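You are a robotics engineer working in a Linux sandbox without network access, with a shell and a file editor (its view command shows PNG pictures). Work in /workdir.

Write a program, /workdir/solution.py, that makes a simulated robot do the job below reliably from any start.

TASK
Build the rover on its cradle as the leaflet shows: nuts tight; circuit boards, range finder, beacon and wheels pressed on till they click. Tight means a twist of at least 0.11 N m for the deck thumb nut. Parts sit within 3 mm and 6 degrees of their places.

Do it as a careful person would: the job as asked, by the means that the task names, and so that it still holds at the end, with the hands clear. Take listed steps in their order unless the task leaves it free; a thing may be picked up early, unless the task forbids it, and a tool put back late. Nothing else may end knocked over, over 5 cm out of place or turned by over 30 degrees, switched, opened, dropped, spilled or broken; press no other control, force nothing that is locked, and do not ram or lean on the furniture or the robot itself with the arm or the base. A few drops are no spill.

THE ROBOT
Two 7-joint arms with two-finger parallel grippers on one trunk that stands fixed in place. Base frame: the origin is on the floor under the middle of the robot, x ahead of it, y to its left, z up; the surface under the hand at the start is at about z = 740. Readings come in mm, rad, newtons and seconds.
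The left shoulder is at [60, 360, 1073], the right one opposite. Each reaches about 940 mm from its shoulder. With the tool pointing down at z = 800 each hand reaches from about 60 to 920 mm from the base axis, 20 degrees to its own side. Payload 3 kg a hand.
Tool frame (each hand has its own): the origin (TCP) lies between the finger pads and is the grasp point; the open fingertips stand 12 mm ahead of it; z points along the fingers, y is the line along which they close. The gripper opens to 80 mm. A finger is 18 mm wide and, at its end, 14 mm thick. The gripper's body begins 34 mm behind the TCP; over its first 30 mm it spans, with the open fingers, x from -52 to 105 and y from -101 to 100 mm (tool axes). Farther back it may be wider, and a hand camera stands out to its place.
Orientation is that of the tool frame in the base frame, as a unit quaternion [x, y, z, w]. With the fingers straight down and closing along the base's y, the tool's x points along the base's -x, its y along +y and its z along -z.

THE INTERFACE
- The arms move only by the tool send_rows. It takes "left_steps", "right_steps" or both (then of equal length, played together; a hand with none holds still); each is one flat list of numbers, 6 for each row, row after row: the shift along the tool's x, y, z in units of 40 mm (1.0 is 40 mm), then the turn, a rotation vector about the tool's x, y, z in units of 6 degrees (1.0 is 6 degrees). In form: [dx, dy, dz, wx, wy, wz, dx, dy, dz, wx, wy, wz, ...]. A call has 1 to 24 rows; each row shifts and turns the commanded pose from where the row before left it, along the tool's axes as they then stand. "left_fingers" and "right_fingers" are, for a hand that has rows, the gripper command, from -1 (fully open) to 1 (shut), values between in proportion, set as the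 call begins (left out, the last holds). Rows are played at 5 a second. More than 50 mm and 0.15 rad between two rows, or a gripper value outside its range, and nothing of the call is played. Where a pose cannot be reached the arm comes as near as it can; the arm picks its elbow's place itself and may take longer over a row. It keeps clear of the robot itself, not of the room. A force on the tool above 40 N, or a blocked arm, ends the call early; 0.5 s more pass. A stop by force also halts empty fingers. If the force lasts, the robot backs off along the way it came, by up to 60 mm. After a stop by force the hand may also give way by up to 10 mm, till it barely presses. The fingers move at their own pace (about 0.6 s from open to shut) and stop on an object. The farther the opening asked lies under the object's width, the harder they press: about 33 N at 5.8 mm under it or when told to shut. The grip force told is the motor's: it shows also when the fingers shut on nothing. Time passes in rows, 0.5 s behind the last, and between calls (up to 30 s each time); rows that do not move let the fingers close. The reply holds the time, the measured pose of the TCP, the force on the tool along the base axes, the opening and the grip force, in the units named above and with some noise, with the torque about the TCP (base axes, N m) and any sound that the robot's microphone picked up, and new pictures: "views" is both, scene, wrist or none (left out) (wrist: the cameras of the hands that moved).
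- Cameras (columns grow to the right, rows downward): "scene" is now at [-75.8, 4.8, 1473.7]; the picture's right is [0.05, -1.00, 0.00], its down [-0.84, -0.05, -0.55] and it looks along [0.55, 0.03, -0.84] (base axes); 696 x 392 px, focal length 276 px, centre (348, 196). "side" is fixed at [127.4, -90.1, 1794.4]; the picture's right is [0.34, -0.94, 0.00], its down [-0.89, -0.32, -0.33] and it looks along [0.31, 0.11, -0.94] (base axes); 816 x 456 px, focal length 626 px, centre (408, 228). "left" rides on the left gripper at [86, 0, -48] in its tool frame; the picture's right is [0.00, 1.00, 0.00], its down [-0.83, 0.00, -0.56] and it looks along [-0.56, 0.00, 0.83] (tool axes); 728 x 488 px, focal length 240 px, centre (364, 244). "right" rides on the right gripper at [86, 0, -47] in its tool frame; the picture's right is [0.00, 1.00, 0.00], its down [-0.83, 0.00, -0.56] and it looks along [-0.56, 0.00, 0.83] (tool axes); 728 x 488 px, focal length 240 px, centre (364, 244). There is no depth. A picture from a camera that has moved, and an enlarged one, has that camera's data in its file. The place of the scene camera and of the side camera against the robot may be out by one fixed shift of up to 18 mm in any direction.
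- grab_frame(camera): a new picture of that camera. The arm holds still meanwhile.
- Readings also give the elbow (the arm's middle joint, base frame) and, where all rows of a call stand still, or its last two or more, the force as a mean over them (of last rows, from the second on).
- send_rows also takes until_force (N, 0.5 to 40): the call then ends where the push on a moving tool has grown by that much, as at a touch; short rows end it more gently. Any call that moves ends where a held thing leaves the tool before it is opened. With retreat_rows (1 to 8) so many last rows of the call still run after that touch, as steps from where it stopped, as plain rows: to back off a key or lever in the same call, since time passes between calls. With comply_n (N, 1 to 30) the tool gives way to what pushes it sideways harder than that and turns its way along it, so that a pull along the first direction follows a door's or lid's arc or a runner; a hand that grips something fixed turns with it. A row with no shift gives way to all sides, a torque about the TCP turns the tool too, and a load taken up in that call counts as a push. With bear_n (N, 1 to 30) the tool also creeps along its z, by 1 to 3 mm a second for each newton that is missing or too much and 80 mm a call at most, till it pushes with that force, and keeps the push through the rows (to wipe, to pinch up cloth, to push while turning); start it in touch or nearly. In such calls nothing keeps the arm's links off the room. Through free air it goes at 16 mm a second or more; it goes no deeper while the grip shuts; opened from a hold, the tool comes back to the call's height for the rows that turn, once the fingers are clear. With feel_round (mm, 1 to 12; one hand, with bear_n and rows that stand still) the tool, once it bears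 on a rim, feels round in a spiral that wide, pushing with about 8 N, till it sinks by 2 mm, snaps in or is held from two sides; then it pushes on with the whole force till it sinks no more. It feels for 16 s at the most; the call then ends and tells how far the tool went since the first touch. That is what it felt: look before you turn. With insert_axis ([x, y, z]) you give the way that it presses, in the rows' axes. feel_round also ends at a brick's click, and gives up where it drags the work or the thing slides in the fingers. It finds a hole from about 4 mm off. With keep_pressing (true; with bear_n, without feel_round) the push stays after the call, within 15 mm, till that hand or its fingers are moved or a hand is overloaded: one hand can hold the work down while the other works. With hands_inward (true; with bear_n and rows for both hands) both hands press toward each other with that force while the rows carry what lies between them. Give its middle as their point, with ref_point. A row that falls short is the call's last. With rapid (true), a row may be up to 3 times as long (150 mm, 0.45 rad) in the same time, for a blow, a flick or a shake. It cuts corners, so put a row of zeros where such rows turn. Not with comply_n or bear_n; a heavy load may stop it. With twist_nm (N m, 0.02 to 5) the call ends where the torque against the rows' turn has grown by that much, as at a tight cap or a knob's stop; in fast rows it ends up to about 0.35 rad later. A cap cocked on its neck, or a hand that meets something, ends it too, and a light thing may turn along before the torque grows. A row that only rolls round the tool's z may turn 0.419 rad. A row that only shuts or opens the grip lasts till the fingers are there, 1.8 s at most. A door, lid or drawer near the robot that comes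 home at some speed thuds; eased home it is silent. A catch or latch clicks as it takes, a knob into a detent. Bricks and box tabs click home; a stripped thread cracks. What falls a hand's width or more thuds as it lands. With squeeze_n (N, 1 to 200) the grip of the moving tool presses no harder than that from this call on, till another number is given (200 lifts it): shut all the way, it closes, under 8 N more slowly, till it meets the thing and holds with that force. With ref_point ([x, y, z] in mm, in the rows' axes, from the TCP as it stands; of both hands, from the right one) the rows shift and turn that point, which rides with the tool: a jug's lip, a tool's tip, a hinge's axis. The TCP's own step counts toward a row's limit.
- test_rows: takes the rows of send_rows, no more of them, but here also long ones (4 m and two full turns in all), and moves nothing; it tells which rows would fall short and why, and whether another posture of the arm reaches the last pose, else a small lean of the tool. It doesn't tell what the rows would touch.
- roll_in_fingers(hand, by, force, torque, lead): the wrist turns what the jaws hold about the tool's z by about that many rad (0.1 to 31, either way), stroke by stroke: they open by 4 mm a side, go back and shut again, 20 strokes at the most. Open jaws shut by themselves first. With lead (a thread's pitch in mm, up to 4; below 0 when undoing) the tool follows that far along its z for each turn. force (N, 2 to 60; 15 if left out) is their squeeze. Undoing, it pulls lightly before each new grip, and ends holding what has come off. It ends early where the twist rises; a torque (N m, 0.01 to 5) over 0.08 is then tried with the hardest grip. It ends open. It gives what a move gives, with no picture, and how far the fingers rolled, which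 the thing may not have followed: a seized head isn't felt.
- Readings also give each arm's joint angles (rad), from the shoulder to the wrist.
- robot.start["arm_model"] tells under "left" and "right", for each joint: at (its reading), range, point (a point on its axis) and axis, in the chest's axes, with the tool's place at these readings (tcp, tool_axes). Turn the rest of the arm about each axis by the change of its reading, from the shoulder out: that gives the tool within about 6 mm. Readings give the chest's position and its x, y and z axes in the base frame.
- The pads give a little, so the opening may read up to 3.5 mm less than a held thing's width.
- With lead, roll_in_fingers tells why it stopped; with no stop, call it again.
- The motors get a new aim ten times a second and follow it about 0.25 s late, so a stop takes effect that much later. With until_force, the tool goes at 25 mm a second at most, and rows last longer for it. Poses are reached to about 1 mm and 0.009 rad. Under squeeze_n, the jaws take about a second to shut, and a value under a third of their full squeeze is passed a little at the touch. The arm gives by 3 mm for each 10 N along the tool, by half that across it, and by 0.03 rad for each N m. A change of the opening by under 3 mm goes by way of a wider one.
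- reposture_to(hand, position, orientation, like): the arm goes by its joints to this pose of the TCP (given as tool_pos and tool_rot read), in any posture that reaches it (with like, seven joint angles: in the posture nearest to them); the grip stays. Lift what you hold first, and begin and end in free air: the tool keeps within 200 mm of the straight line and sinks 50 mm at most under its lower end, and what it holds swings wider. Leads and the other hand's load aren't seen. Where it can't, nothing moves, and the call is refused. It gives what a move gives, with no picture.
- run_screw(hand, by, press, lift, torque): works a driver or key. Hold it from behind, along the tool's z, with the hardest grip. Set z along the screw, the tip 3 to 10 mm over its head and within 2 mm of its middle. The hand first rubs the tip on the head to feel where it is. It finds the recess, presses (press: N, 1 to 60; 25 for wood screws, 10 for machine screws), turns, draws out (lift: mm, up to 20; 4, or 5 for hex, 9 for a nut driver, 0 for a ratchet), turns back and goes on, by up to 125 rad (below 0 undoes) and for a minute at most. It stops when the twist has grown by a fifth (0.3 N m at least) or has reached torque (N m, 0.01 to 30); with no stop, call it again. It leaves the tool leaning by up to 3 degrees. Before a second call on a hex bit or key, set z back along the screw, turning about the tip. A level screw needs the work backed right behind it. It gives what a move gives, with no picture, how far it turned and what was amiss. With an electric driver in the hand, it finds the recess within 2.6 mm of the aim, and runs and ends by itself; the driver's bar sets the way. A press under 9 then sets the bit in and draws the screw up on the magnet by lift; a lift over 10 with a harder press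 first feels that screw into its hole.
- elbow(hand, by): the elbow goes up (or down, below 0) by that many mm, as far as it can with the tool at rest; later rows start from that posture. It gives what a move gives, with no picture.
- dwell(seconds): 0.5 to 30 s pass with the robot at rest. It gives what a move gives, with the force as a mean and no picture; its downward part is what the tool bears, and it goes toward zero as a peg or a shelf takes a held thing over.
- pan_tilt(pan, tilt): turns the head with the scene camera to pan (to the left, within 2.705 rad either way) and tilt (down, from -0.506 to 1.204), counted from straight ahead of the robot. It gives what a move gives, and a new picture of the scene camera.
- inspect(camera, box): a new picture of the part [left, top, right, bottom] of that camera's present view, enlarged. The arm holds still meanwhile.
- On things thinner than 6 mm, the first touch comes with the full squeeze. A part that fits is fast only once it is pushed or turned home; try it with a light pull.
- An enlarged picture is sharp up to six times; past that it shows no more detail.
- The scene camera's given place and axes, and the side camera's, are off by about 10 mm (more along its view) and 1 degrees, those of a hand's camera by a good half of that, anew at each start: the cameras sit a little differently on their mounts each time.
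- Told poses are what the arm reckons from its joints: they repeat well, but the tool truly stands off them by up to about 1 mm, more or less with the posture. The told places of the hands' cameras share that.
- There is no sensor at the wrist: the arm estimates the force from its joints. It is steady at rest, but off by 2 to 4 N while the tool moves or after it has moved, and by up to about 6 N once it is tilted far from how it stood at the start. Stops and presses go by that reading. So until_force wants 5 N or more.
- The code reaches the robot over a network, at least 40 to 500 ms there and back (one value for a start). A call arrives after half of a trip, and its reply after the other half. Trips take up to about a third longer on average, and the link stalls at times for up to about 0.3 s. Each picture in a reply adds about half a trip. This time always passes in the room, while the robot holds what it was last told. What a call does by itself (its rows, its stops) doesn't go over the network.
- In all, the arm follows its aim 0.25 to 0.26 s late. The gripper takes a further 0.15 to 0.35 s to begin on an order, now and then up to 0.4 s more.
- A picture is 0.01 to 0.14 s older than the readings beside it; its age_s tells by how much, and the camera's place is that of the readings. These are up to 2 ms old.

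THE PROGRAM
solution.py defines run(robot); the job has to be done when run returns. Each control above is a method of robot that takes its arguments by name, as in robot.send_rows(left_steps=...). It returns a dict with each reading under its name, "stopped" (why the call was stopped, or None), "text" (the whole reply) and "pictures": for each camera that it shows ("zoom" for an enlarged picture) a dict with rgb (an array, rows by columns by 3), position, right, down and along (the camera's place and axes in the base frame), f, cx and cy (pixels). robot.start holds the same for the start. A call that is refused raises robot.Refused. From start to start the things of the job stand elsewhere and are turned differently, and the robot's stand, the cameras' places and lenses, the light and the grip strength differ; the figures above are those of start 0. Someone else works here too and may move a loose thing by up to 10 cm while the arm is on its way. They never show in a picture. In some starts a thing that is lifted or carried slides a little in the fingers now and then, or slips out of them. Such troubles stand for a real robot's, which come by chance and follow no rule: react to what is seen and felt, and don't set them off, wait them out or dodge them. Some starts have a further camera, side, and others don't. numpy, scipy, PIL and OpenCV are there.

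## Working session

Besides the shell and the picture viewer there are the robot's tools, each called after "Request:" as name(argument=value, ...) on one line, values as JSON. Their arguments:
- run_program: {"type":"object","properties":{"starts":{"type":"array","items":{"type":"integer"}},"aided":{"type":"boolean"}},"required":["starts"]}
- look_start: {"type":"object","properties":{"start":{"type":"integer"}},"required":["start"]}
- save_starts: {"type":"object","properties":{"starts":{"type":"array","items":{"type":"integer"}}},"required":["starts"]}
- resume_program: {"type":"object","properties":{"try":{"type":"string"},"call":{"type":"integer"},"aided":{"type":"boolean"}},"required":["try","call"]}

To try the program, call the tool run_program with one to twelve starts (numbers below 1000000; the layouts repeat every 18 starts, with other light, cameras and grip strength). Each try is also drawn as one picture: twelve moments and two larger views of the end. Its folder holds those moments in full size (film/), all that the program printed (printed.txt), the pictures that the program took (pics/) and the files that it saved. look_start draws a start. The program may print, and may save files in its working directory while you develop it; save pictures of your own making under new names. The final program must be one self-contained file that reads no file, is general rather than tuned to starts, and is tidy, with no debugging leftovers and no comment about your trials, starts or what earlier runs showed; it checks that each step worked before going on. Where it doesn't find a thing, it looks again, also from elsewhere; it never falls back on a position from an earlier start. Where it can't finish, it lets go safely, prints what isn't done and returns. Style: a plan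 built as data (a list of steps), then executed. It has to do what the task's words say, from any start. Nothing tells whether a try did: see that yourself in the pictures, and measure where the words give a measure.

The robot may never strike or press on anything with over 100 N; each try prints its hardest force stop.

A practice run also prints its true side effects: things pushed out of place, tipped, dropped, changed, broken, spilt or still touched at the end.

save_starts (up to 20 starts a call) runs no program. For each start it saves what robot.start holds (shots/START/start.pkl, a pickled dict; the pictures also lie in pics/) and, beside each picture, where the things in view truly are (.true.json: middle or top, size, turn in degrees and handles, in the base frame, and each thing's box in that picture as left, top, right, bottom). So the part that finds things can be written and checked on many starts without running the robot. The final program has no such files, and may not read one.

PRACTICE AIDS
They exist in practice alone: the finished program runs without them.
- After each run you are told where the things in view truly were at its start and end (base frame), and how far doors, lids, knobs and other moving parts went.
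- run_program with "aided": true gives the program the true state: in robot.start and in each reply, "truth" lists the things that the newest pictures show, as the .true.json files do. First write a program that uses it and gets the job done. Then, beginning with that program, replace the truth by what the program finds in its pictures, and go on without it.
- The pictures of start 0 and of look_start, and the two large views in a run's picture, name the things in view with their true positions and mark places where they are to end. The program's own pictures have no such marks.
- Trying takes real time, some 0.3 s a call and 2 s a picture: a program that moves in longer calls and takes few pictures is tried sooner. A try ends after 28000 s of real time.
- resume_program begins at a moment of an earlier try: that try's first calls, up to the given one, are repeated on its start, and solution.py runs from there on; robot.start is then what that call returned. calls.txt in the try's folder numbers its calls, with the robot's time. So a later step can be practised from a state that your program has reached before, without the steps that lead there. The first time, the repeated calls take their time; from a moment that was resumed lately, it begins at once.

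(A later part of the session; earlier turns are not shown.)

```bash
cd /workdir; cat src/g_job.py
```

```text
# ----------------------------------------------------------------------------
# The job
# ----------------------------------------------------------------------------

class Step:
    """One part of the leaflet.

    The part goes to its seat on its base, along the way given in the seat's axes; it first meets the base so many mm
    (depth) before it is home, and is then laid in, pressed on or screwed down.
    """

    def __init__(self, name, kind, base, seat, depth, finish, way=-Z):
        self.name, self.kind, self.base = name, KINDS[kind], base
        self.seat, self.depth, self.finish, self.way = seat, depth, finish, way


CORNERS = dict(zip(("rear left", "rear right", "front left", "front right"), POSTS))
PLAN = [
    Step("battery", "battery", "chassis", shift(-37, 0, 0), 6, "lay"),
    Step("left motor", "motor", "chassis", shift(30.5, 40, 11), 7, "lay"),
    Step("right motor", "motor", "chassis", shift(30.5, -40, 11) @ UPSIDE_DOWN, 7, "lay", way=Z),
    *[Step(f"{corner} spacer", "spacer", "chassis", shift(*post, 11), 31, "lay") for corner, post in CORNERS.items()],
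    Step("deck", "deck", "chassis", shift(z=22), 9, "lay"),
    *[Step(f"{corner} nut", "nut", "deck", shift(*post, 3), 6, "screw") for corner, post in CORNERS.items()],
    Step("controller", "controller", "deck", shift(z=9.5), 5, "press"),
    Step("shield", "shield", "controller", shift(-4, 0, 11.7), 6, "press"),
    Step("beacon", "beacon", "deck", shift(66, 0, 4), 7, "press"),
    Step("range finder", "finder", "deck", shift(-66, 0, 4), 7, "press"),
    *[Step(f"{side} wheel", "wheel", f"{side} motor", shift(20.5, 24.5, 0) @ turn(X, -90), 8, "press") for side in ("left", "right")]]
VIEW_OFFSETS = [(0, 0, 0), (-70, 40, -40), (50, -60, -20), (-50, -80, -40), (40, 50, -50)]


class Lookout:
    """Moves the arms through free air, and finds out where things are."""

    def __init__(self, robot):
        self.link = Link(robot)
        self.arms = [Arm(self.link, "left", 1), Arm(self.link, "right", -1)]
        self.scene, self.held, self.move = None, None, None

    def look(self, arm, points=None, rim=0.0):
        view = arm.look(points, rim)
        centre = view.at_height(view.size / 2, self.scene.bench[2, 3] + BOARD_TOP)
        width = view.pixel_size(centre) * view.size[0]
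        arm.light = view.sort_colours(self.scene.ground(width / 60, centre, width), arm.light)
        return view

    def travel(self, arm, pose, near=None):
        """Takes the hand to a pose by the shortest route that clears everything; the other hand goes out of the way."""
        for other in self.arms:
            if other is not arm and gap(other.pose, other.home)[0] > 30:
                self.route(other, other.home)
        self.route(arm, pose, near)

    def route(self, arm, pose, near=None):
        relief = Relief(self.scene, [self.held])
        load = moved(inverse(self.move.grip), self.held.kind.skin) if self.held and arm is self.move.arm else np.zeros((0, 3))
        (end,), (strain,) = arm.solve(pose, near)
        if not np.isfinite(strain):
            raise OutOfReach("a place is out of reach")
        here, there = (arm.pose, arm.joints), (pose, end)
        home = (arm.home, arm.solve(arm.home)[0][0])

        def above(stop, by):
            higher = shift(z=by) @ stop[0]
            higher[:2, 3] -= 0.25 * max(by - 60, 0) * unit(higher[:2, 3] - arm.pivots[0, :2])
            (joints,), (strain,) = arm.solve(higher, stop[1])
            return [(higher, joints)] if by and np.isfinite(strain) else []

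        for via, (up, down) in itertools.product(([], [home]), ((0, 0), (50, 0), (0, 50), (50, 50), (130, 0), (0, 130), (130, 130))):
            stops = [here] + above(here, up) + via + above(there, down) + [there]
            room = np.concatenate([relief.clearance(arm, a[1], b[1], load) for a, b in zip(stops, stops[1:])])
            if (room > np.minimum(20, np.where(np.arange(len(room)) < len(room) / 2, room[0], room[-1]) - 1)).all():
                break
        else:
            raise Trouble("no way is clear")
        for stop in stops[1:]:
            self.felt(arm.swing(*stop))

    def rise(self):
        """Lifts each hand that is low."""
        for arm in self.arms:
            height = arm.pose[2, 3] - self.scene.bench[2, 3]
            if height < 80:
                arm.glide(raised(arm.pose, 90 - height))

    def felt(self, reply):
        if reply["stopped"]:
            raise Trouble(reply["stopped"])

    def calibrate(self, arm):
        for _ in range(3):
            views = []
            for opening in (12, 80):
                arm.jaws(opening)
                views.append(arm.look(arm.pose[:3, 3], 55))
            mount, support = calibrate(views[::-1])
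            if support > 0.35:
                arm.mount = mount
                return
        raise Trouble(f"the {arm.name} camera does not show the fingers")

    def find_bench(self):
        """Finds the chassis and the leaflet from high above, and then the loose parts."""
        for arm in self.arms:
            self.felt(arm.swing(arm.home, arm.solve(arm.home)[0][0]))
            self.calibrate(arm)
        ground = np.insert(lattice(np.arange(200, 950, 4.0), np.arange(-600, 600, 4.0)), 2, TABLE_HEIGHT, axis=2)
        for offset in VIEW_OFFSETS:
            views, found = [], []
            for arm in self.arms:
                station = shift(*np.multiply(offset, (1, arm.side, 1))) @ arm.home
                if gap(arm.pose, station)[0] > 10:
                    self.felt(arm.swing(station, arm.solve(station)[0][0]))
                views.append(arm.look())
                arm.light = views[-1].sort_colours(ground[::3, ::3], arm.light)
                found += search(views[-1], FRAME, ground - MAT_TOP * Z, lambda point: TABLE_HEIGHT + CRADLE_HEIGHT,
                                lambda shape, pose: doubt(15, 8, 0.3, 8))
            merit, pose = max(found, key=lambda option: option[0], default=(0, None))
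            if merit > 0.25:
                self.scene = scene = Scene(settled(FRAME, pose))
                scene.leaflet = fit([(view, LEAFLET) for view in views], scene.leaflet, doubt(20, 0.5, 0.1, 3), 40)[0]
                if self.survey(offset):
                    return
        raise Trouble("the chassis is not to be found")

    def survey(self, offset=(0, 0, 0)):
        """Looks over the whole bench with both hands and finds the loose parts anew; tells whether the rover was made out."""
        scene, views, close = self.scene, [], []
        for arm in self.arms:
            station = pointing_down((0, 0, 0), 90 * arm.side, 20)
            station[:3, 3] = moved(scene.bench, np.add((-30, 225, 370), offset) * (1, arm.side, 1)) - (station @ MOUNT)[:3, 3]
            self.travel(arm, station)
            arm.jaws(80)
            close.append(self.look(arm, scene.bench[:3, 3], 85))
            views += [self.look(arm, moved(scene.bench, (x, y * arm.side, -30)), 160) for y in (110, 370) for x in (-140, 100)]
        bare = len(scene.rover) == 1
        seen = scene.refit_rover(close, doubt(15, 10 if bare else 0.3, 0.05, 3), 16)
        if bare:
            scene.bench = settled(FRAME, scene.rover["chassis"].pose)
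            scene.leaflet[2, 3] = scene.bench[2, 3] + MAT_TOP
            scene.leaflet = fit([(view, LEAFLET) for view in views], scene.leaflet, doubt(20, 0.5, 0.1, 3), 16)[0]
        before, scene.loose = scene.loose, []
        for kind in KINDS.values():
            poses = [pose for _, pose in scene.spot(views, kind, scene.ground())]
            found = [Thing(kind, facing(pose, (pose - scene.bench)[:3, 3]) if kind.shape is WHEEL else pose) for pose in poses]
            found += [old for old in before if old.kind is kind and all(gap(old.pose, new.pose)[0] > 20 for new in found)]
            scene.loose += found[:kind.count - sum(part.kind is kind for part in scene.rover.values())]
        return seen


class Builder(Lookout):
    """Carries the plan out."""

    def seat(self, step):
        return self.scene.rover[step.base].pose @ step.seat

    def choose(self, step):
        """The loose part to move next, and its move: one that may fall, else one for this step, else one in its way."""
        scene, seat = self.scene, self.seat(step)
        for offset in VIEW_OFFSETS:
            if not any(thing.kind is step.kind for thing in scene.loose):
                self.survey(offset)
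        wanted = sorted((thing for thing in scene.loose if thing.kind is step.kind),
                        key=lambda thing: np.linalg.norm(thing.centre - seat[:3, 3]))
        if not wanted:
            raise Stuck("the part is not to be found")
        for thing in filter(scene.teetering, scene.loose):
            move = self.plan(step, thing)
            if move:
                return thing, move
        options = [(thing, move) for thing in wanted if (move := self.plan(step, thing))]
        if options:
            return max(options, key=lambda option: (option[1].direct, step.kind.same_way_up(option[1].goal, seat)))
        for thing in wanted:
            with contextlib.suppress(OutOfReach):
                self.examine(thing)
            move = self.plan(step, thing)
            if move:
                return thing, move
        for thing in wanted:
            near = [other for other in scene.loose if other not in wanted
                    and np.linalg.norm(other.centre - thing.centre) < other.shape.radius + 90]
            for group in [[other] for other in near] + [near]:
                for other in group if group and self.plan(step, thing, group) else []:
                    move = self.plan(step, other)
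                    if move:
                        return other, move
        raise Trouble("no grip is within reach")

    def plan(self, step, thing, without=()):
        """A move of the thing to the step's seat or, failing that, to a better place on the board; else None.

        Where there is no room to grip the thing squarely it is gripped askew, and turns as the fingers close.
        """
        self.scene.settle(thing)
        kind, relief, seat = thing.kind, Relief(self.scene, [thing, *without]), self.seat(step)
        wanted, screwed = kind is step.kind, step.finish == "screw"
        spots, costs = free_spots(relief, self.scene, thing, self.arms[int(seat[1, 3] < 0)], 80 if wanted else 150)
        lies = sorted((lies[0] for lies in kind.lies), key=lambda lie: -kind.same_way_up(lie, seat if wanted else thing.pose))
        for skews in ([0], [-12, 12]):
            starts = np.vstack([shift(*thing.centre) @ turn(Z, skew) @ shift(*-thing.centre) @ thing.pose @ kind.spins for skew in skews])
            if wanted and (not screwed or thing.pose[2, 2] > 0.985):
                move = choose_move(self.arms, relief, kind, starts, seat @ kind.spins, [0] if screwed else LEANS)
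                if move:
                    move.direct = True
                    return move
            for lie, slack in itertools.product(lies if len(spots) else [], [UPRIGHT, *kind.slack]):
                ways = [kind.resting(turn(Z, yaw) @ slack @ lie) for yaw in range(0, 360, 45)]
                goals = np.array([shift(*spot) @ way for spot in spots for way in ways])
                move = choose_move(self.arms, relief, kind, starts, goals, LEANS, np.repeat(costs, len(ways)))
                if move:
                    return move
        return None

    def examine(self, thing):
        """Looks at the thing from near, with the hand that gets over it most easily."""
        tools = np.array([pointing_down(thing.centre, yaw, lean) @ shift(z=-110) for yaw in ANY for lean in range(-45, 46, 15)])
        arm, tool, joints = easiest(self.arms, Relief(self.scene), tools, 80)
        self.travel(arm, tool, joints)
        arm.jaws(80)
        self.refind(arm, thing)

    def refind(self, arm, thing):
        """Looks for the thing where it should be, then round about, and gives the view. A thing that is gone is forgotten."""
        scene, shape, was = self.scene, thing.shape, thing.pose
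        for within in (12 + shape.radius / 4, 130):
            view = self.look(arm, thing.centre, 0.9 * shape.radius + max(within, 35))
            found = scene.spot([view], thing.kind, scene.ground(1.5, thing.centre, within + shape.radius), [thing])
            found.append(rated(view, shape, best_fit([(view, shape)], was, scene.leeway(shape, was), 4), view.covered()))
            merit, pose = max(found, key=lambda option: option[0])
            if merit > LEAST_MERIT:
                thing.pose = facing(pose, was[:3, 2]) if shape is WHEEL else pose
                if shape is WHEEL and wrong_way_round(view, thing.pose):
                    thing.pose = thing.pose @ UPSIDE_DOWN
                return view
        scene.loose.remove(thing)
        raise Lost("the part is not where it was")

    def approach(self, step, thing):
        """Goes over the thing and looks at it, till the move that suits it starts beneath the hand; gives the views."""
        views = []
        for _ in range(5):
            move, arm, was = self.move, self.move.arm, thing.centre
            over = np.array([raised(move.start @ move.grip, by) for by in np.linspace(110, 55, 5)])
            self.travel(arm, over[np.isfinite(arm.solve(over, move.start_joints)[1]).argmax()], move.start_joints)
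            arm.jaws(move.width + PICK_SPARE)
            view = self.refind(arm, thing)
            views = [*views, view] if np.linalg.norm(thing.centre - was) < 8 else [view]
            if len(views) > 1:
                self.scene.refit(views, thing, self.scene.leeway(thing.shape, thing.pose), 4)
            if len(views) > 2 and gap(thing.kind.aligned(thing.pose, move.start), move.start)[1] < 20:
                return views
            better = self.plan(step, thing)
            if not better:
                raise Trouble("no grip is within reach")
            self.move, (aside, askew) = better, gap(arm.pose, raised(better.start @ better.grip, 85))
            if (better.arm, better.width) == (arm, move.width) and aside < 45 and askew < 20 and (
                    np.abs(better.start_joints - move.start_joints).max() < 0.6):
                return views
        raise Trouble("the part does not stay put")

    def pick(self, step):
        """Takes hold of the next part and lifts it."""
        thing, self.move = self.choose(step)
        views, move, scene = self.approach(step, thing), self.move, self.scene
        arm = move.arm
        self.felt(arm.glide(raised(move.start @ move.grip, 40)))
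        views.append(self.look(arm, thing.corners, 12))
        scene.refit(views, thing, scene.leeway(thing.shape, thing.pose), 3)
        if belied(views[-1], thing.shape, thing.pose):
            raise Trouble("the part has moved")
        thing.pose = thing.kind.aligned(settled(thing.kind, thing.pose), move.start)
        tool = shift(*thing.centre - moved(move.start, thing.shape.middle)) @ move.start @ move.grip
        self.felt(arm.glide(raised(tool, 22)))
        if arm.glide(tool, until_force=8)["stopped"]:
            if gap(arm.pose, tool)[0] > 3.5:
                raise Trouble("the fingers came down on something")
            arm.glide(raised(arm.pose, 1))
        arm.jaws(0)
        if not move.gripping():
            arm.let_go(move.width + PICK_SPARE)
            raise Trouble("the grip missed")
        move.close_on(thing.pose)
        self.held = thing
        self.felt(arm.glide(raised(arm.pose, 60)))

    def sight(self, step, views):
        """Brings the rover's pose, and above all that of the step's base, in line with the views; tells whether they show it."""
        scene = self.scene
        seen = scene.refit_rover(views, doubt(2, 1.5, 0.3, 0.6), 4) or scene.refit_rover(views, doubt(6, 1.5, 0.3, 2), 12, 0.35)
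        if seen:
            scene.refit(views, scene.rover[step.base], doubt(0.4, 0.2, 0.2, 0.3), 1.2)
        return seen

    def check_grip(self, *others):
        """Measures how the part sits in the fingers, in a picture that also shows the other points.

        The part is taken to have slid only if that explains the picture clearly better.
        """
        move, thing = self.move, self.held
        if not move.gripping():
            raise Trouble("the part has slipped out")
        thing.pose = move.part
        view, fits = self.look(move.arm, np.vstack([thing.corners, *others]), 22), []
        for spread, reach, least in ((((1.5, 0.5), 2, 0.7, 0.7), 3, 0.0), (((2, 0.6), 3, (2, 6), 2), 6, 0.12)):
            thing.pose = move.part
            support = self.scene.refit([view], thing, doubt(*spread, view.tool[:3, :3]), reach, view.tool @ inverse(move.taken))
            if support > 0.27:
                fits.append((support - least, thing.pose))
        if not fits:
            raise Trouble("the part does not sit right in the fingers")
        thing.pose = max(fits, key=lambda option: option[0])[1]
        move.grip = inverse(thing.pose) @ view.tool
        view.hand = view.hand + [(thing.shape, thing.pose)]
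        return view

    def way(self, step):
        return self.seat(step)[:3, :3] @ step.way

    def tool_at(self, step, short):
        """The tool pose that holds the part so many mm short of its seat."""
        return shift(*-short * self.way(step)) @ step.kind.aligned(self.seat(step), self.move.goal) @ self.move.grip

    def short(self, step):
        """How far the held part is from its seat, along its way."""
        return (self.seat(step) - self.move.part)[:3, 3] @ self.way(step)

    def brace(self, step):
        """Holds the board down with the free hand, near the line of a sideways push, so that it does not slide."""
        arm, = (arm for arm in self.arms if arm is not self.move.arm)
        spots = np.insert(lattice(np.arange(-125, 101, 25), arm.side * np.arange(140, 301, 40)), 2, BOARD_TOP + 15, axis=2)
        spots = moved(self.scene.bench, spots.reshape(-1, 3)) - self.seat(step)[:3, 3]
        spots = np.repeat(spots[np.linalg.norm(spots, axis=1) > 270], 8, axis=0)
        tools = np.array([pointing_down(self.seat(step)[:3, 3] + spot, 45 * i) for i, spot in enumerate(spots)])
        _, tool, joints = easiest([arm], Relief(self.scene), tools, 25, np.linalg.norm(np.cross(spots, self.way(step)), axis=1) / 100)
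        arm.jaws(25)
        self.route(arm, raised(tool, 50), joints)
        self.felt(arm.glide(raised(tool, 8)))
        arm.glide(raised(tool, -8), 2.0, until_force=6)
        arm.bear(-Z, 20, 1, keep_pressing=True)

    def line_up(self, step):
        """Brings the held part to just before its base, by two pictures of both."""
        arm, views = self.move.arm, []
        for short, over in ((5, 35), (7, 0)):
            self.felt(arm.glide(raised(self.tool_at(step, step.depth + short), over)))
            views.append(self.check_grip(moved(self.seat(step), step.kind.shape.corners)))
            self.sight(step, views)
        self.felt(arm.glide(self.tool_at(step, step.depth + 4)))

    def lay(self, step):
        """Lets the part find its way down, if it has not; tells whether it is down."""
        short = self.short(step)
        if short > 1.8:
            self.move.arm.bear(self.way(step), 10, 1, **({"feel_round": 3} if short > 3 else {}))
        return self.short(step) < step.depth / 2

    def press(self, step):
        """Presses the part on, if it has not clicked yet; tells whether it has clicked."""
        arm, way = self.move.arm, self.way(step)
        if not self.link.clicks:
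            arm.bear(way, 16, 1, feel_round=3)
        if not self.link.clicks and self.short(step) < step.depth - 2:
            arm.glide(shift(*6 * way) @ arm.pose, 1.0, until_force=25)
        return self.link.clicks > 0

    def screw(self, step):
        """Sets the nut on its post and runs it down till it takes the twist; tells whether it found the post.

        The hand wanders while it rolls, so it is set back round the nut after every few strokes.
        """
        arm = self.move.arm
        nut = inverse(self.move.grip)
        if np.linalg.norm(nut[:2, 3]) > 1.8 or tilt(nut) > 4:
            raise Trouble("the nut is askew in the fingers")
        arm.bear(self.way(step), 8, 1, feel_round=3)
        if not 2 < self.short(step) < 7.5:
            return False
        station = (*self.move.part[:2, 3], self.seat(step)[2, 3] + 18.5)
        self.held, rolled, stops = None, 0.0, 0
        for by in [6.5] + [13] * 11:
            reply = self.link.call("roll_in_fingers", hand=arm.name, by=by, force=20, torque=0.17, lead=0.8)
            rolled += reply["fingers rolled"]
            if "twist" in (reply["stopped"] or ""):
                stops += 1
                if rolled < 25:
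                    raise Stuck("the nut jams before it is down")
                if reply["fingers rolled"] < 0.3 or stops > 3:
                    return True
            arm.jaws(31)
            arm.glide(pointing_down(station, np.degrees(np.arctan2(-arm.pose[0, 1], arm.pose[1, 1]))), until_force=8)
        raise Stuck("the nut does not get tight")

    def check_seated(self, step, thing):
        """Makes sure by sight, from a second place if need be, that a part sits on its seat."""
        arm, views, spread = self.move.arm, [], doubt(0.6, 0.6, 2, 2)
        spread[:3, :3] += 4 * np.outer(self.way(step), self.way(step))
        for _ in range(2):
            views.append(self.look(arm, thing.corners, 25))
            seen = self.sight(step, views)
            seat = thing.pose = step.kind.aligned(self.seat(step), thing.pose)
            support = self.scene.refit(views, thing, spread, 4)
            aside, askew = gap(thing.pose, step.kind.aligned(seat, thing.pose))
            if seen and support > 0.25 and aside < 2.8 and askew < 6:
                return
            arm.glide(raised(arm.pose, 35))
        raise Trouble("the part is not home")

    def insert(self, step):
        """Brings the held part home. One that is pressed on is known to be so by its click, a nut by its twist."""
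        move, arm, thing = self.move, self.move.arm, self.held
        self.travel(arm, raised(self.tool_at(step, step.depth + 5), 45), move.goal_joints)
        if abs(self.way(step)[2]) < 0.5:
            self.brace(step)
        for _ in range(4):
            self.line_up(step)
            self.link.clicks = 0
            arm.glide(self.tool_at(step, -3), 2.0, until_force=8)
            if getattr(self, step.finish)(step):
                break
            self.felt(arm.glide(shift(*(self.short(step) - step.depth - 6) * self.way(step)) @ arm.pose, 4.0))
        else:
            raise Trouble("the part does not go in")
        thing.pose = step.kind.aligned(self.seat(step), move.part)
        self.release()
        if step.finish == "lay":
            self.check_seated(step, thing)
        self.scene.loose.remove(thing)
        self.scene.rover[step.name] = thing
        self.rise()

    def release(self):
        arm = self.move.arm
        arm.let_go(self.move.width + RELEASE_SPARE if arm.opening < self.move.width + 3 else arm.opening)
        self.held = None
        arm.glide(raised(arm.pose, 45))

    def set_down(self, goal, joints):
        move, arm, thing = self.move, self.move.arm, self.held
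        self.travel(arm, raised(goal @ move.grip, 55), joints)
        self.felt(arm.glide(raised(goal @ move.grip, 20)))
        with contextlib.suppress(Trouble):
            self.check_grip()
        arm.glide(shift(z=-5) @ goal @ move.grip, 2.0, until_force=6)
        thing.pose = move.part
        self.release()

    def recover(self):
        """Leaves the hands empty and in free air; a part that has slipped out is looked for beneath the hand."""
        scene, move, thing = self.scene, self.move, self.held
        slipped = thing and not move.gripping()
        if slipped:
            self.held, below = None, move.part[:3, 3]
            thing.pose = move.start
            if np.linalg.norm((below - thing.centre)[:2]) > 40:
                thing.pose = shift(*below[:2], scene.floor(below)) @ thing.kind.resting(frame(axes=move.part[:3, :3]))
        self.rise()
        if slipped:
            self.refind(move.arm, thing)
        elif thing:
            self.set_down(move.start, move.start_joints)

    def fit_part(self, step):
        """Brings a part home, by way of the board where it first needs another grip, and tries otherwise after a trouble."""
        troubles, trouble, self.move = 0, None, None
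        for arm in self.arms:
            arm.shunned = [self.seat(step)] if arm.side * self.way(step)[1] > 0.5 else []
        for _ in range(16):
            try:
                if trouble:
                    self.recover()
                    if isinstance(trouble, Lost) or troubles % 3 == 0:
                        self.survey()
                    trouble = None
                self.pick(step)
                if self.move.direct:
                    return self.insert(step)
                self.set_down(self.move.goal, self.move.goal_joints)
                self.move.arm.shunned.append(self.move.start @ self.move.grip)
            except Stuck:
                raise
            except Trouble as new:
                troubles, trouble = troubles + 1, new
                if self.move:
                    self.move.arm.shunned.append((self.move.goal if self.held else self.move.start) @ self.move.grip)
        raise trouble or Trouble("the part could not be brought to its place")

    def withdraw(self):
        """Puts down whatever is held, and takes both hands clear of the work."""
        for _ in range(3):
            with contextlib.suppress(Trouble):
                if self.scene:
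                    self.recover()
                    self.travel(self.arms[0], self.arms[0].home)
                return


def run(robot):
    builder, to_do = Builder(robot), list(PLAN)
    try:
        builder.find_bench()
        while to_do:
            builder.fit_part(to_do[0])
            to_do.pop(0)
    except Trouble as trouble:
        print(f"Not done ({trouble}):", ", ".join(step.name for step in to_do))
    builder.withdraw()
```

```bash
cd /workdir; cat src/e_arm.py src/d_find.py
```

```text
# ----------------------------------------------------------------------------
# The arms
# ----------------------------------------------------------------------------

class Trouble(Exception):
    """A step did not go as it should."""


class OutOfReach(Trouble):
    """No posture of the arm brings the hand to a pose."""


class Lost(Trouble):
    """A part is not where it was thought to be."""


class Stuck(Trouble):
    """Trying anew cannot help."""


class Link:
    """The robot, with its latest readings."""

    def __init__(self, robot):
        self.robot, self.readings, self.clicks = robot, dict(robot.start), 0

    def call(self, control, **arguments):
        try:
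            reply = getattr(self.robot, control)(**arguments)
        except self.robot.Refused as refusal:
            raise Trouble(f"{control} was refused: {refusal}") from None
        self.readings.update(reply)
        self.clicks += "snap" in str(reply.get("heard"))
        return reply


def pointing_down(place, yaw=0.0, lean=0.0):
    """A tool pose with the fingers down; a lean above zero raises the camera's side."""
    return shift(*place) @ turn(Z, yaw) @ turn(Y, 180 + lean)


class Arm:
    ROW_SHIFT, ROW_TURN = 40.0, np.radians(6)

    def __init__(self, link, name, side):
        self.link, self.name, self.side = link, name, side
        start = link.readings
        model = start["arm_model"][name]
        chest = frame(start["chest position"], np.array(start["chest axes"]).T)
        self.rest, self.limits = np.array(model["at"]), np.array(model["range"]).T
        self.pivots, self.axes = moved(chest, model["point"]), unit(np.array(model["axis"]) @ chest[:3, :3].T)
        self.flange = chest @ frame(model["tcp"], Rotation.from_matrix(np.array(model["tool_axes"]).T).as_matrix())
        self.lens = start["pictures"][name]
        self.mount, self.light, self.shunned = MOUNT, np.zeros(3), []
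        self.home = pointing_down((400, 400 * side, 1180), -25 * side)

    def reading(self, what):
        return self.link.readings[f"{self.name}_{what}"]

    @property
    def pose(self):
        return frame(self.reading("tool_pos"), Rotation.from_quat(self.reading("tool_rot")).as_matrix())

    @property
    def joints(self):
        return np.array(self.reading("joint angles"))

    @property
    def opening(self):
        return self.reading("gripper_width")

    def forward(self, joints):
        """For rows of joint angles: the tool poses, and each joint's place and axis."""
        chain = np.tile(np.eye(4), (len(joints), 1, 1))
        places, axes = [], []
        for pivot, axis, angle in zip(self.pivots, self.axes, (joints - self.rest).T):
            places.append(chain[:, :3, :3] @ pivot + chain[:, :3, 3])
            axes.append(chain[:, :3, :3] @ axis)
            chain[:, :3, :3] = chain[:, :3, :3] @ Rotation.from_rotvec(np.outer(angle, axis)).as_matrix()
            chain[:, :3, 3] = places[-1] - chain[:, :3, :3] @ pivot
        return chain @ self.flange, np.stack(places, 1), np.stack(axes, 1)

    def solve(self, poses, near=None):
        """Joint angles with the elbow up for each tool pose, and a strain (infinite where out of reach)."""
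        poses = np.reshape(poses, (-1, 4, 4))
        low, high = self.limits + [[0.1, 0.1, 0.1, 0.4, 0.1, 0.25, 0.1], [-0.1] * 7]
        if near is None:
            joints = np.tile([0, 0.3, 0, 2.0, 0, 0.9, 0], (len(poses), 1))
            outward = poses[:, :3, 3] - 200 * poses[:, :3, 2] - self.pivots[0]
            joints[:, 0] = self.axes[0, 2] * np.arctan2(outward[:, 1], outward[:, 0])
            tools, _, axes = self.forward(joints)
            have, want = tools[:, :3, 1], poses[:, :3, 1]
            roll = np.arctan2((np.cross(have, want) * axes[:, 6]).sum(1), (have * want).sum(1))
            middle = (low[6] + high[6]) / 2
            joints[:, 6] = (roll - middle + np.pi) % (2 * np.pi) - np.pi + middle
        else:
            joints = np.array(np.broadcast_to(near, (len(poses), 7)))
        for settle in np.arange(20) >= 14:
            tools, places, axes = self.forward(joints)
            miss = np.c_[(poses - tools)[:, :3, 3] / 300,
                         Rotation.from_matrix(poses[:, :3, :3] @ tools[:, :3, :3].transpose(0, 2, 1)).as_rotvec()]
            slopes = np.concatenate([np.cross(axes, tools[:, None, :3, 3] - places) / 300, axes], 2)
            normal, pull = slopes @ slopes.transpose(0, 2, 1) + 1e-3 * np.eye(7), slopes @ miss[..., None]
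            normal[:, 2, 2] += 0.01
            pull[:, 2, 0] -= 0.0 if settle else 0.01 * joints[:, 2]
            step = np.linalg.solve(normal, pull)[..., 0]
            joints = np.clip(joints + step / np.maximum(1, 2 * np.abs(step).max(1, keepdims=True)), low, high)
        room = np.minimum(joints - low, high - joints)
        strain = ((1 - room / [0.3, 0.3, 0.3, 0.3, 0.3, 0.4, 0.6]).clip(0) ** 2).sum(1) + joints[:, 2] ** 2 + 0.3 * joints[:, 4] ** 2
        return joints, np.where((np.linalg.norm(miss, axis=1) < 0.004) & (np.abs(joints[:, 2]) < 0.6), strain, np.inf)

    def swing(self, pose, joints):
        """Goes through free air by the joints."""
        return self.link.call("reposture_to", hand=self.name, position=pose[:3, 3].tolist(), like=joints.tolist(),
                              orientation=Rotation.from_matrix(pose[:3, :3]).as_quat().tolist())

    def rows(self, rows, opening=None, **options):
        if opening is not None:
            options[self.name + "_fingers"] = float(np.clip(1 - opening / 40, -1, 1))
        return self.link.call("send_rows", **{self.name + "_steps": np.ravel(rows).tolist()}, **options)

    def glide(self, pose, stride=25.0, **options):
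        """Goes straight to the pose, by so many mm a row at the most."""
        twist = twist_between(self.pose, pose)
        count = int(np.clip(np.ceil(max(np.linalg.norm(twist[:3]) / stride, np.linalg.norm(twist[3:]) / 0.1)), 1, 24))
        axes = [nudged(self.pose, twist * i / count)[:3, :3] for i in range(count)]
        return self.rows([np.r_[twist[:3] @ a / self.ROW_SHIFT, twist[3:] @ a / self.ROW_TURN] / count for a in axes], **options)

    def jaws(self, opening):
        """Sets the opening; a small change goes by way of a wider one, and so takes longer."""
        change = abs(min(opening, 80) - self.opening)
        if change > 1:
            self.rows(np.zeros((1 if change > 4 else 8, 6)), opening)

    def let_go(self, opening):
        """Opens the fingers so far, and farther as long as they press on something."""
        self.jaws(opening)
        for wider in np.arange(self.opening + 5, 85, 5):
            if self.reading("grasp_force") > 1:
                self.jaws(wider)

    def bear(self, way, force, seconds, **options):
        """Pushes along a direction of the base frame."""
        return self.rows(np.zeros((round(5 * seconds), 6)), bear_n=force, insert_axis=(way @ self.pose[:3, :3]).tolist(), **options)

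    def look(self, points=None, rim=0.0):
        """A picture from the hand's camera: all of it, or enlarged to the points and so many mm round them."""
        if points is None:
            picture = self.link.call("grab_frame", camera=self.name)["pictures"][self.name]
        else:
            whole = np.array(self.lens["rgb"].shape[1::-1])
            local = moved(inverse(self.pose @ self.mount), np.reshape(points, (-1, 3)))
            scale = self.lens["f"] / local[:, 2:].clip(10)
            low, high = (end((self.lens["cx"], self.lens["cy"]) + scale * (local[:, :2] + sign * rim), axis=0).clip(0, whole)
                         for end, sign in ((np.min, -1), (np.max, 1)))
            half = whole / 2 * max(((high - low) / whole).max(), 1 / 6)
            middle = np.clip((low + high) / 2, half, whole - half)
            box = np.round(np.r_[middle - half, middle + half]).astype(int).tolist()
            picture = self.link.call("inspect", camera=self.name, box=box)["pictures"]["zoom"]
        axes = Rotation.from_matrix(np.array([picture[k] for k in ("right", "down", "along")]).T).as_matrix()
        tool = frame(self.reading("tool_pos"), axes @ MOUNT[:3, :3].T)
        return View(picture, tool, self.mount, self.opening)


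# ----------------------------------------------------------------------------
# Finding things
# ----------------------------------------------------------------------------

UPRIGHT, HALF_TURN, UPSIDE_DOWN = np.eye(4), turn(Z, 180), turn(X, 180)
ANY, HALF, ONE = range(0, 360, 15), range(0, 180, 15), [0]
LEAST_MERIT = 0.22


class Kind:
    """A sort of part.

    lies: the ways it may rest, each with the headings to try. twin: a turn that is easily mistaken, and mark: points
    that are darker than their twins. holds: where it may be gripped, as (frame with the fingers closing along y and
    coming down its z, width, how far the TCP may stay above it). spins: the turns that leave it the same. slack: tilts
    from which it rocks back into a lie when it is let go.
    """

    def __init__(self, name, count, shape, colour, lies, holds=(), spins=(UPRIGHT,), twin=None, mark=None, slack=(), least_merit=LEAST_MERIT):
        self.name, self.count, self.shape, self.colour = name, count, shape, MATERIALS.index(colour)
        self.holds, self.spins, self.twin, self.mark = holds, np.array(spins), twin, mark
        self.slack, self.least_merit = slack, least_merit
        self.lies = [[self.resting(turn(Z, yaw) @ lie) for yaw in yaws] for lie, yaws in lies]
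        telling = np.vstack([rings.reshape(-1, 3) for material, rings in shape.solids if material == colour])
        self.spot_centre = (telling.min(0) + telling.max(0)) / 2
        self.spot_radius = np.prod(np.sort(np.ptp(telling, axis=0))[1:]) ** 0.5 / 2
        self.round, self.skin = len(spins) > 2, shape.skin(6.0)

    def resting(self, lie):
        return shift(z=-moved(lie, self.shape.corners)[:, 2].min()) @ lie

    def same_way_up(self, pose, model):
        """From -1 to 1: how nearly the two placings have the same side up."""
        return ((model @ self.spins)[:, 2, :3] @ pose[2, :3]).max().round(1)

    def aligned(self, pose, model):
        """The same placing, spun to be most like the model pose."""
        poses = pose @ self.spins
        pose = poses[(poses[:, :3, :3] * model[:3, :3]).sum((1, 2)).argmax()]
        if self.round:
            pose = pose @ turn(Z, np.degrees(twist_between(pose, model)[3:] @ pose[:3, 2]))
        return pose


ROUND = [turn(Z, yaw) for yaw in ANY]
ACROSS = turn(Z, 90)
FRAME = Kind("chassis", 1, CHASSIS, "black", [(UPRIGHT, range(-30, 31, 10))])
KINDS = {kind.name: kind for kind in (
    Kind("deck", 1, DECK, "orange", [(UPRIGHT, range(0, 180, 10))], twin=HALF_TURN, holds=[(shift(z=8) @ ACROSS, 48, [8.6])]),
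    Kind("wheel", 2, WHEEL, "black", [(turn(Y, -90), HALF), (UPRIGHT, ONE)], spins=ROUND,
         holds=[(shift(z=z) @ turn(Y, 90), 59, [3]) for z in (4, -4)]),
    Kind("shield", 1, SHIELD, "red", [(UPRIGHT, ANY)], holds=[(shift(z=12), 54, [7.6, 10.5, 12.5]), (shift(z=7) @ ACROSS, 62, [7.5, 10])]),
    Kind("battery", 1, BATTERY, "blue", [(UPRIGHT, HALF)], twin=HALF_TURN,
         mark=np.insert(lattice(np.arange(4, 8.1), np.arange(-14, 14.1, 0.5)), 2, 19, axis=2),
         holds=[(shift(z=12) @ ACROSS, 38, [8.5, 11]), (shift(z=12), 70, [8.5, 11])]),
    Kind("controller", 1, CONTROLLER, "blue", [(UPRIGHT, ANY)], twin=HALF_TURN,
         holds=[(shift(-3, 0, 6), 56, [8.2, 10.5]), (shift(z=6) @ ACROSS, 70, [8.2, 10.5])]),
    Kind("motor", 2, MOTOR, "yellow", [(turn(X, roll), ANY) for roll in (0, 90, 180)],
         holds=[(side @ shift(5, 0, 2), 19, [8.4, 11]) for side in (UPRIGHT, UPSIDE_DOWN)]
         + [(side @ ACROSS, 63.6, [6, 8.6]) for side in (UPRIGHT, UPSIDE_DOWN)], slack=[turn(X, 15 * s) for s in SIDES]),
    Kind("beacon", 1, BEACON, "green", [(UPRIGHT, ONE), (turn(Y, 93), ANY)], spins=ROUND, holds=[(shift(z=10), 22, [8, 11])]),
    Kind("finder", 1, FINDER, "blue", [(turn(Y, pitch), ANY) for pitch in (0, 90, -85)],
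         holds=[(shift(-1.5, 0, 29) @ ACROSS, 19, [2, 8]), (shift(6, 0, 26), 48, [3, 9, 16]), (shift(-5, 0, 29), 42, [8, 12, 14])]),
    Kind("nut", 4, NUT, "black", [(UPRIGHT, ONE), (UPSIDE_DOWN, ONE), (turn(Y, 90), range(0, 360, 30))], spins=ROUND,
         holds=[(shift(z=7.5), 19, [7.5, 10.5, 12.5]), (shift(z=7.5) @ UPSIDE_DOWN, 19, [8.7, 10.5, 12]),
                (shift(z=6) @ turn(X, 90), 12, [6, 9])], slack=[turn(Y, 18)], least_merit=0.35),
    Kind("spacer", 4, SPACER, "white", [(UPRIGHT, ONE), (turn(Y, 90), HALF)], spins=ROUND + [UPSIDE_DOWN @ spin for spin in ROUND],
         holds=[(UPRIGHT, 12, [11, 8.6, 13, 17]), (turn(X, 90), 22, [8.6])], least_merit=0.33))}


def stencil(view, shape, pose, pixels):
    """Weights by pixel and material that reward the shape's colours inside its outline and punish them round it."""
    material = shape.looks(view.cast(shape, pose, pixels.reshape(-1, 2))[1], pose).reshape(pixels.shape[:2])
    inside = material[..., None] == np.arange(len(MATERIALS))
    areas = inside.sum((0, 1))
    shares = np.sqrt(areas) / max(np.sqrt(areas).sum(), 1)
    ring = cv2.dilate((material >= 0).astype(np.uint8), np.ones((5, 5), np.uint8)) & (material < 0)
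    return (inside * shares / areas.clip(1) - ring[..., None] * shares / max(ring.sum(), 1)).astype(np.float32)


def evidence(view, pixels, covered):
    """Above zero where the pixels look like each material; zero where nothing can be told."""
    known = view.inside(pixels) & (sample(covered, pixels) == 0)
    return (view.likeness(pixels) - 0.4).astype(np.float32) * known[..., None]


def patch(view, shape, pose, rim=0):
    """A square lattice of pixels that takes in the shape."""
    steps = np.arange(-14 - rim, 15 + rim) * shape.radius / view.pixel_size(moved(pose, shape.middle)) / 12
    return view.project(moved(pose, shape.middle)) + lattice(steps, steps)


def colour_match(view, shape, pose, covered):
    pixels = patch(view, shape, pose)
    return (stencil(view, shape, pose, pixels) * evidence(view, pixels, covered)).sum()


def rated(view, shape, fitted, covered):
    """A fit's merit, by its edges and its colours, and its pose."""
    pose, support = fitted
    return support * colour_match(view, shape, pose, covered).clip(0) ** 0.5, pose


def spots(view, kind, ground, covered):
    """The pixels at which the kind's colour gathers in a spot of its size; ground is an even lattice of points."""
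    pixels = view.project(ground)
    seen = view.inside(pixels)
    if not seen.any():
        return []
    window = np.ix_(seen.any(1), seen.any(0))
    pixels, blur = pixels[window], 0.6 * kind.spot_radius / np.linalg.norm(ground[0, 1] - ground[0, 0])
    colour = view.likeness(pixels, kind.colour) * seen[window] * (sample(covered, pixels) == 0)
    near, far = (cv2.GaussianBlur(colour, (0, 0), blur * k, borderType=cv2.BORDER_CONSTANT) for k in (1, 2))
    height = near - far
    peaks = np.argwhere((height > 0.04) & (height == cv2.dilate(height, np.ones((int(blur) * 2 + 1,) * 2, np.uint8))))
    return [pixels[i, j] for i, j in sorted(peaks, key=lambda at: -height[tuple(at)])[:kind.count + 4]]


def slid(view, shape, pose, covered, steps=8):
    """The pose shifted level to where the colours suit it best, with that score."""
    pixels = patch(view, shape, pose, steps)
    weights, seen = stencil(view, shape, pose, pixels[steps:-steps, steps:-steps]), evidence(view, pixels, covered)
    scores = sum(cv2.matchTemplate(seen[..., m], weights[..., m], cv2.TM_CCORR) for m in {0, *weights.nonzero()[2]})
    i, j = np.unravel_index(scores.argmax(), scores.shape)
    here, there = view.at_height(pixels[[steps + 14, i + 14], [steps + 14, j + 14]], moved(pose, shape.middle)[2])
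    return scores[i, j], shift(*(there - here)) @ pose


def search(view, kind, ground, floor, leeway):
    """Where things of a kind are in the view, as a list of (merit, pose).

    floor gives the height of the surface under a point, and leeway how far a pose may stray from lying flat on it.
    """
    covered, shape, found = view.covered(), kind.shape, []
    for pixel in spots(view, kind, ground, covered):
        options = []
        for lies in kind.lies:
            scored = []
            for lie in lies:
                spot = moved(lie, kind.spot_centre)
                level = floor(view.at_height(pixel, floor(ground.mean((0, 1))) + spot[2]))
                scored.append(slid(view, shape, shift(*(view.at_height(pixel, level + spot[2]) - spot)) @ lie, covered))
            options += sorted(scored, key=lambda option: -option[0])[:2]
        least = max(0.1, 0.7 * max(score for score, _ in options))
        poses = [pose for score, pose in options if score > least]
        fits = [rated(view, shape, fit([(view, shape)], pose, leeway(shape, pose), 2 + shape.radius / 10), covered)
                for pose in poses + [pose @ kind.twin for pose in poses[:1] if kind.twin is not None]]
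        if fits:
            merit, pose = max(fits, key=lambda option: option[0])
            if kind.mark is not None:
                pose = min(pose, pose @ kind.twin, key=lambda way: sample(view.tones, view.project(moved(way, kind.mark))).mean())
            found.append((merit, pose))
    return found


def facing(wheel, outward):
    """A wheel's pose with its z, which runs to the side with the spokes, roughly along the outward direction."""
    return max(wheel, wheel @ UPSIDE_DOWN, key=lambda pose: pose[:3, 2] @ outward)


def wrong_way_round(view, wheel):
    """Whether the view shows a plain disc on the side where the wheel should have spokes, or spokes on the other."""
    eye, angles = unit(moved(inverse(wheel), view.camera[:3, 3])), np.radians(range(0, 360, 3))
    rays = np.c_[np.cos(angles), np.sin(angles)][:, None] * np.arange(10, 19)[:, None]
    pixels = view.project(moved(wheel, np.insert(rays, 2, 8.5 * np.sign(eye[2]), axis=2)))
    seen = view.inside(pixels) & (sample(view.covered(), pixels) == 0)
    ring = np.where(seen, sample(view.tones, pixels).mean(2), np.nan).mean(1)
    ripple = np.abs(np.roll(ring, 2) + np.roll(ring, -2) - 2 * ring)
    return abs(eye[2]) > 0.3 and np.isnan(ripple).mean() < 0.4 and (np.nanmean(ripple) > 0.028) != (eye[2] > 0)


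def settled(kind, pose):
    """The pose without a tilt that is too slight to be real; a round part is spun to have its y axis level."""
    if tilt(pose) < (5 if kind.round else 2):
        axis = Z * np.sign(pose[2, 2])
        across = unit(np.cross(axis, pose[:3, 0]))
    elif kind.round:
        axis = pose[:3, 2]
        across = unit(np.cross(Z, axis))
    else:
        return pose
    return frame(pose[:3, 3], np.c_[np.cross(across, axis), across, axis])


class Thing:
    """A part at its latest known pose."""

    def __init__(self, kind, pose):
        self.kind, self.shape, self.pose = kind, kind.shape, pose

    @property
    def centre(self):
        return moved(self.pose, self.shape.middle)

    @property
    def corners(self):
        return moved(self.pose, self.shape.corners)


class Scene:
    """The bench, the rover's parts by name, and the loose parts, as far as they are known."""

    def __init__(self, chassis):
        self.bench, self.leaflet = chassis, chassis @ shift(305, -15, MAT_TOP)
        self.rover, self.loose = {"chassis": Thing(FRAME, chassis)}, []

    def ground(self, step=2.0, near=None, within=0.0):
        """A lattice of points just over the table: all of it, or round a point."""
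        low, high = np.array([(-255.0, -680.0), (200.0, 630.0)])
        if near is not None:
            low, high = np.clip(moved(inverse(self.bench), near)[:2] + [[-within], [within]], low, high)
        xs, ys = (np.arange(a, b + 2 * step, step) for a, b in zip(low, high))
        return moved(self.bench, np.insert(lattice(xs, ys), 2, BOARD_TOP + 10, axis=2))

    def past_board(self, point):
        """How far the point lies outside the board's outline (below zero: inside)."""
        return (np.abs(moved(inverse(self.bench), point)[..., :2] + (40, 0)) - (160, 340)).max(-1)

    def teetering(self, thing):
        """Whether the thing stands on a thin pin at the very edge of the board."""
        return thing.shape is BEACON and thing.pose[2, 2] > 0.9 and abs(self.past_board(thing.pose[:3, 3])) < 8

    def floor(self, point):
        return self.bench[2, 3] + (BOARD_TOP if self.past_board(point) < 0 else MAT_TOP)

    def leeway(self, shape, pose):
        """Small parts lie flat, unless at the board's edge; large ones may lean on anything."""
        flat = shape.radius < 25 and abs(self.past_board(moved(pose, shape.middle))) > 14
        return doubt(6, 0.7, 3, 10) if flat else doubt(6, 4, 8, 10)

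    def settle(self, thing):
        """Corrects a loose thing's pose for what must be so: it lies on the table, neither in it nor just over it."""
        thing.pose = settled(thing.kind, thing.pose)
        points = moved(thing.pose, thing.kind.skin)
        drop = (points[:, 2] - self.bench[2, 3] - np.where(self.past_board(points) < -3, BOARD_TOP, MAT_TOP)).min()
        if drop < (4.5 if thing.shape.radius < 25 else 2.5):
            thing.pose = shift(z=-max(drop, -4)) @ thing.pose

    def standing(self, without=()):
        """What stands about, as (shape, pose)."""
        return [(CLOTHS, self.bench), (LEAFLET, self.leaflet)] + [
            (thing.shape, thing.pose) for thing in [*self.rover.values(), *self.loose] if thing not in without]

    def spot(self, views, kind, ground, without=()):
        """The likely things of a kind in the views, other than the known ones, best first, as (merit, pose)."""
        found, new = [], []
        for view in views:
            view.hiders = view.hand + self.standing(without) + [(LABEL, self.bench)] * (kind.colour == WHITE)
            found += search(view, kind, ground, self.floor, self.leeway)
        for merit, pose in sorted(found, key=lambda option: -option[0]):
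            centre = moved(pose, kind.shape.middle)
            if merit > kind.least_merit and moved(inverse(self.bench), centre)[0] > -240 and all(
                    np.linalg.norm(centre - moved(other, kind.shape.middle)) > 0.8 * kind.shape.radius for _, other in new):
                new.append((merit, pose))
        return new

    def refit(self, views, thing, covariance, reach, expected=None):
        """Draws a thing's pose to the views, and gives the share of its edges that they bear out."""
        for view in views:
            view.hiders = view.hand + self.standing([thing])
        thing.pose, support = best_fit([(view, thing.shape) for view in views], thing.pose, covariance, reach, expected)
        return support

    def refit_rover(self, views, covariance, reach, least=0.25):
        """Draws the rover to the views as one piece, if they show it and bear out that least share of its edges; tells whether they do."""
        parts, old = list(self.rover.values()), self.rover["chassis"].pose
        whole = Shape([solid for part in parts for solid in placed(inverse(old) @ part.pose, part.shape.solids)])
        for view in views:
            view.hiders = view.hand + self.standing(parts)
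        new, support = (best_fit if reach > 5 else fit)([(view, whole) for view in views], old, covariance, reach, self.bench)
        seen = support > least and all(sum(Edges(view, whole, pose, 1.0).count for view in views) > 25 for pose in (old, new))
        if seen:
            for part in parts:
                part.pose = new @ inverse(old) @ part.pose
            self.bench = shift(z=0.7 * (self.bench - new)[2, 3]) @ settled(FRAME, new)
        return seen
```

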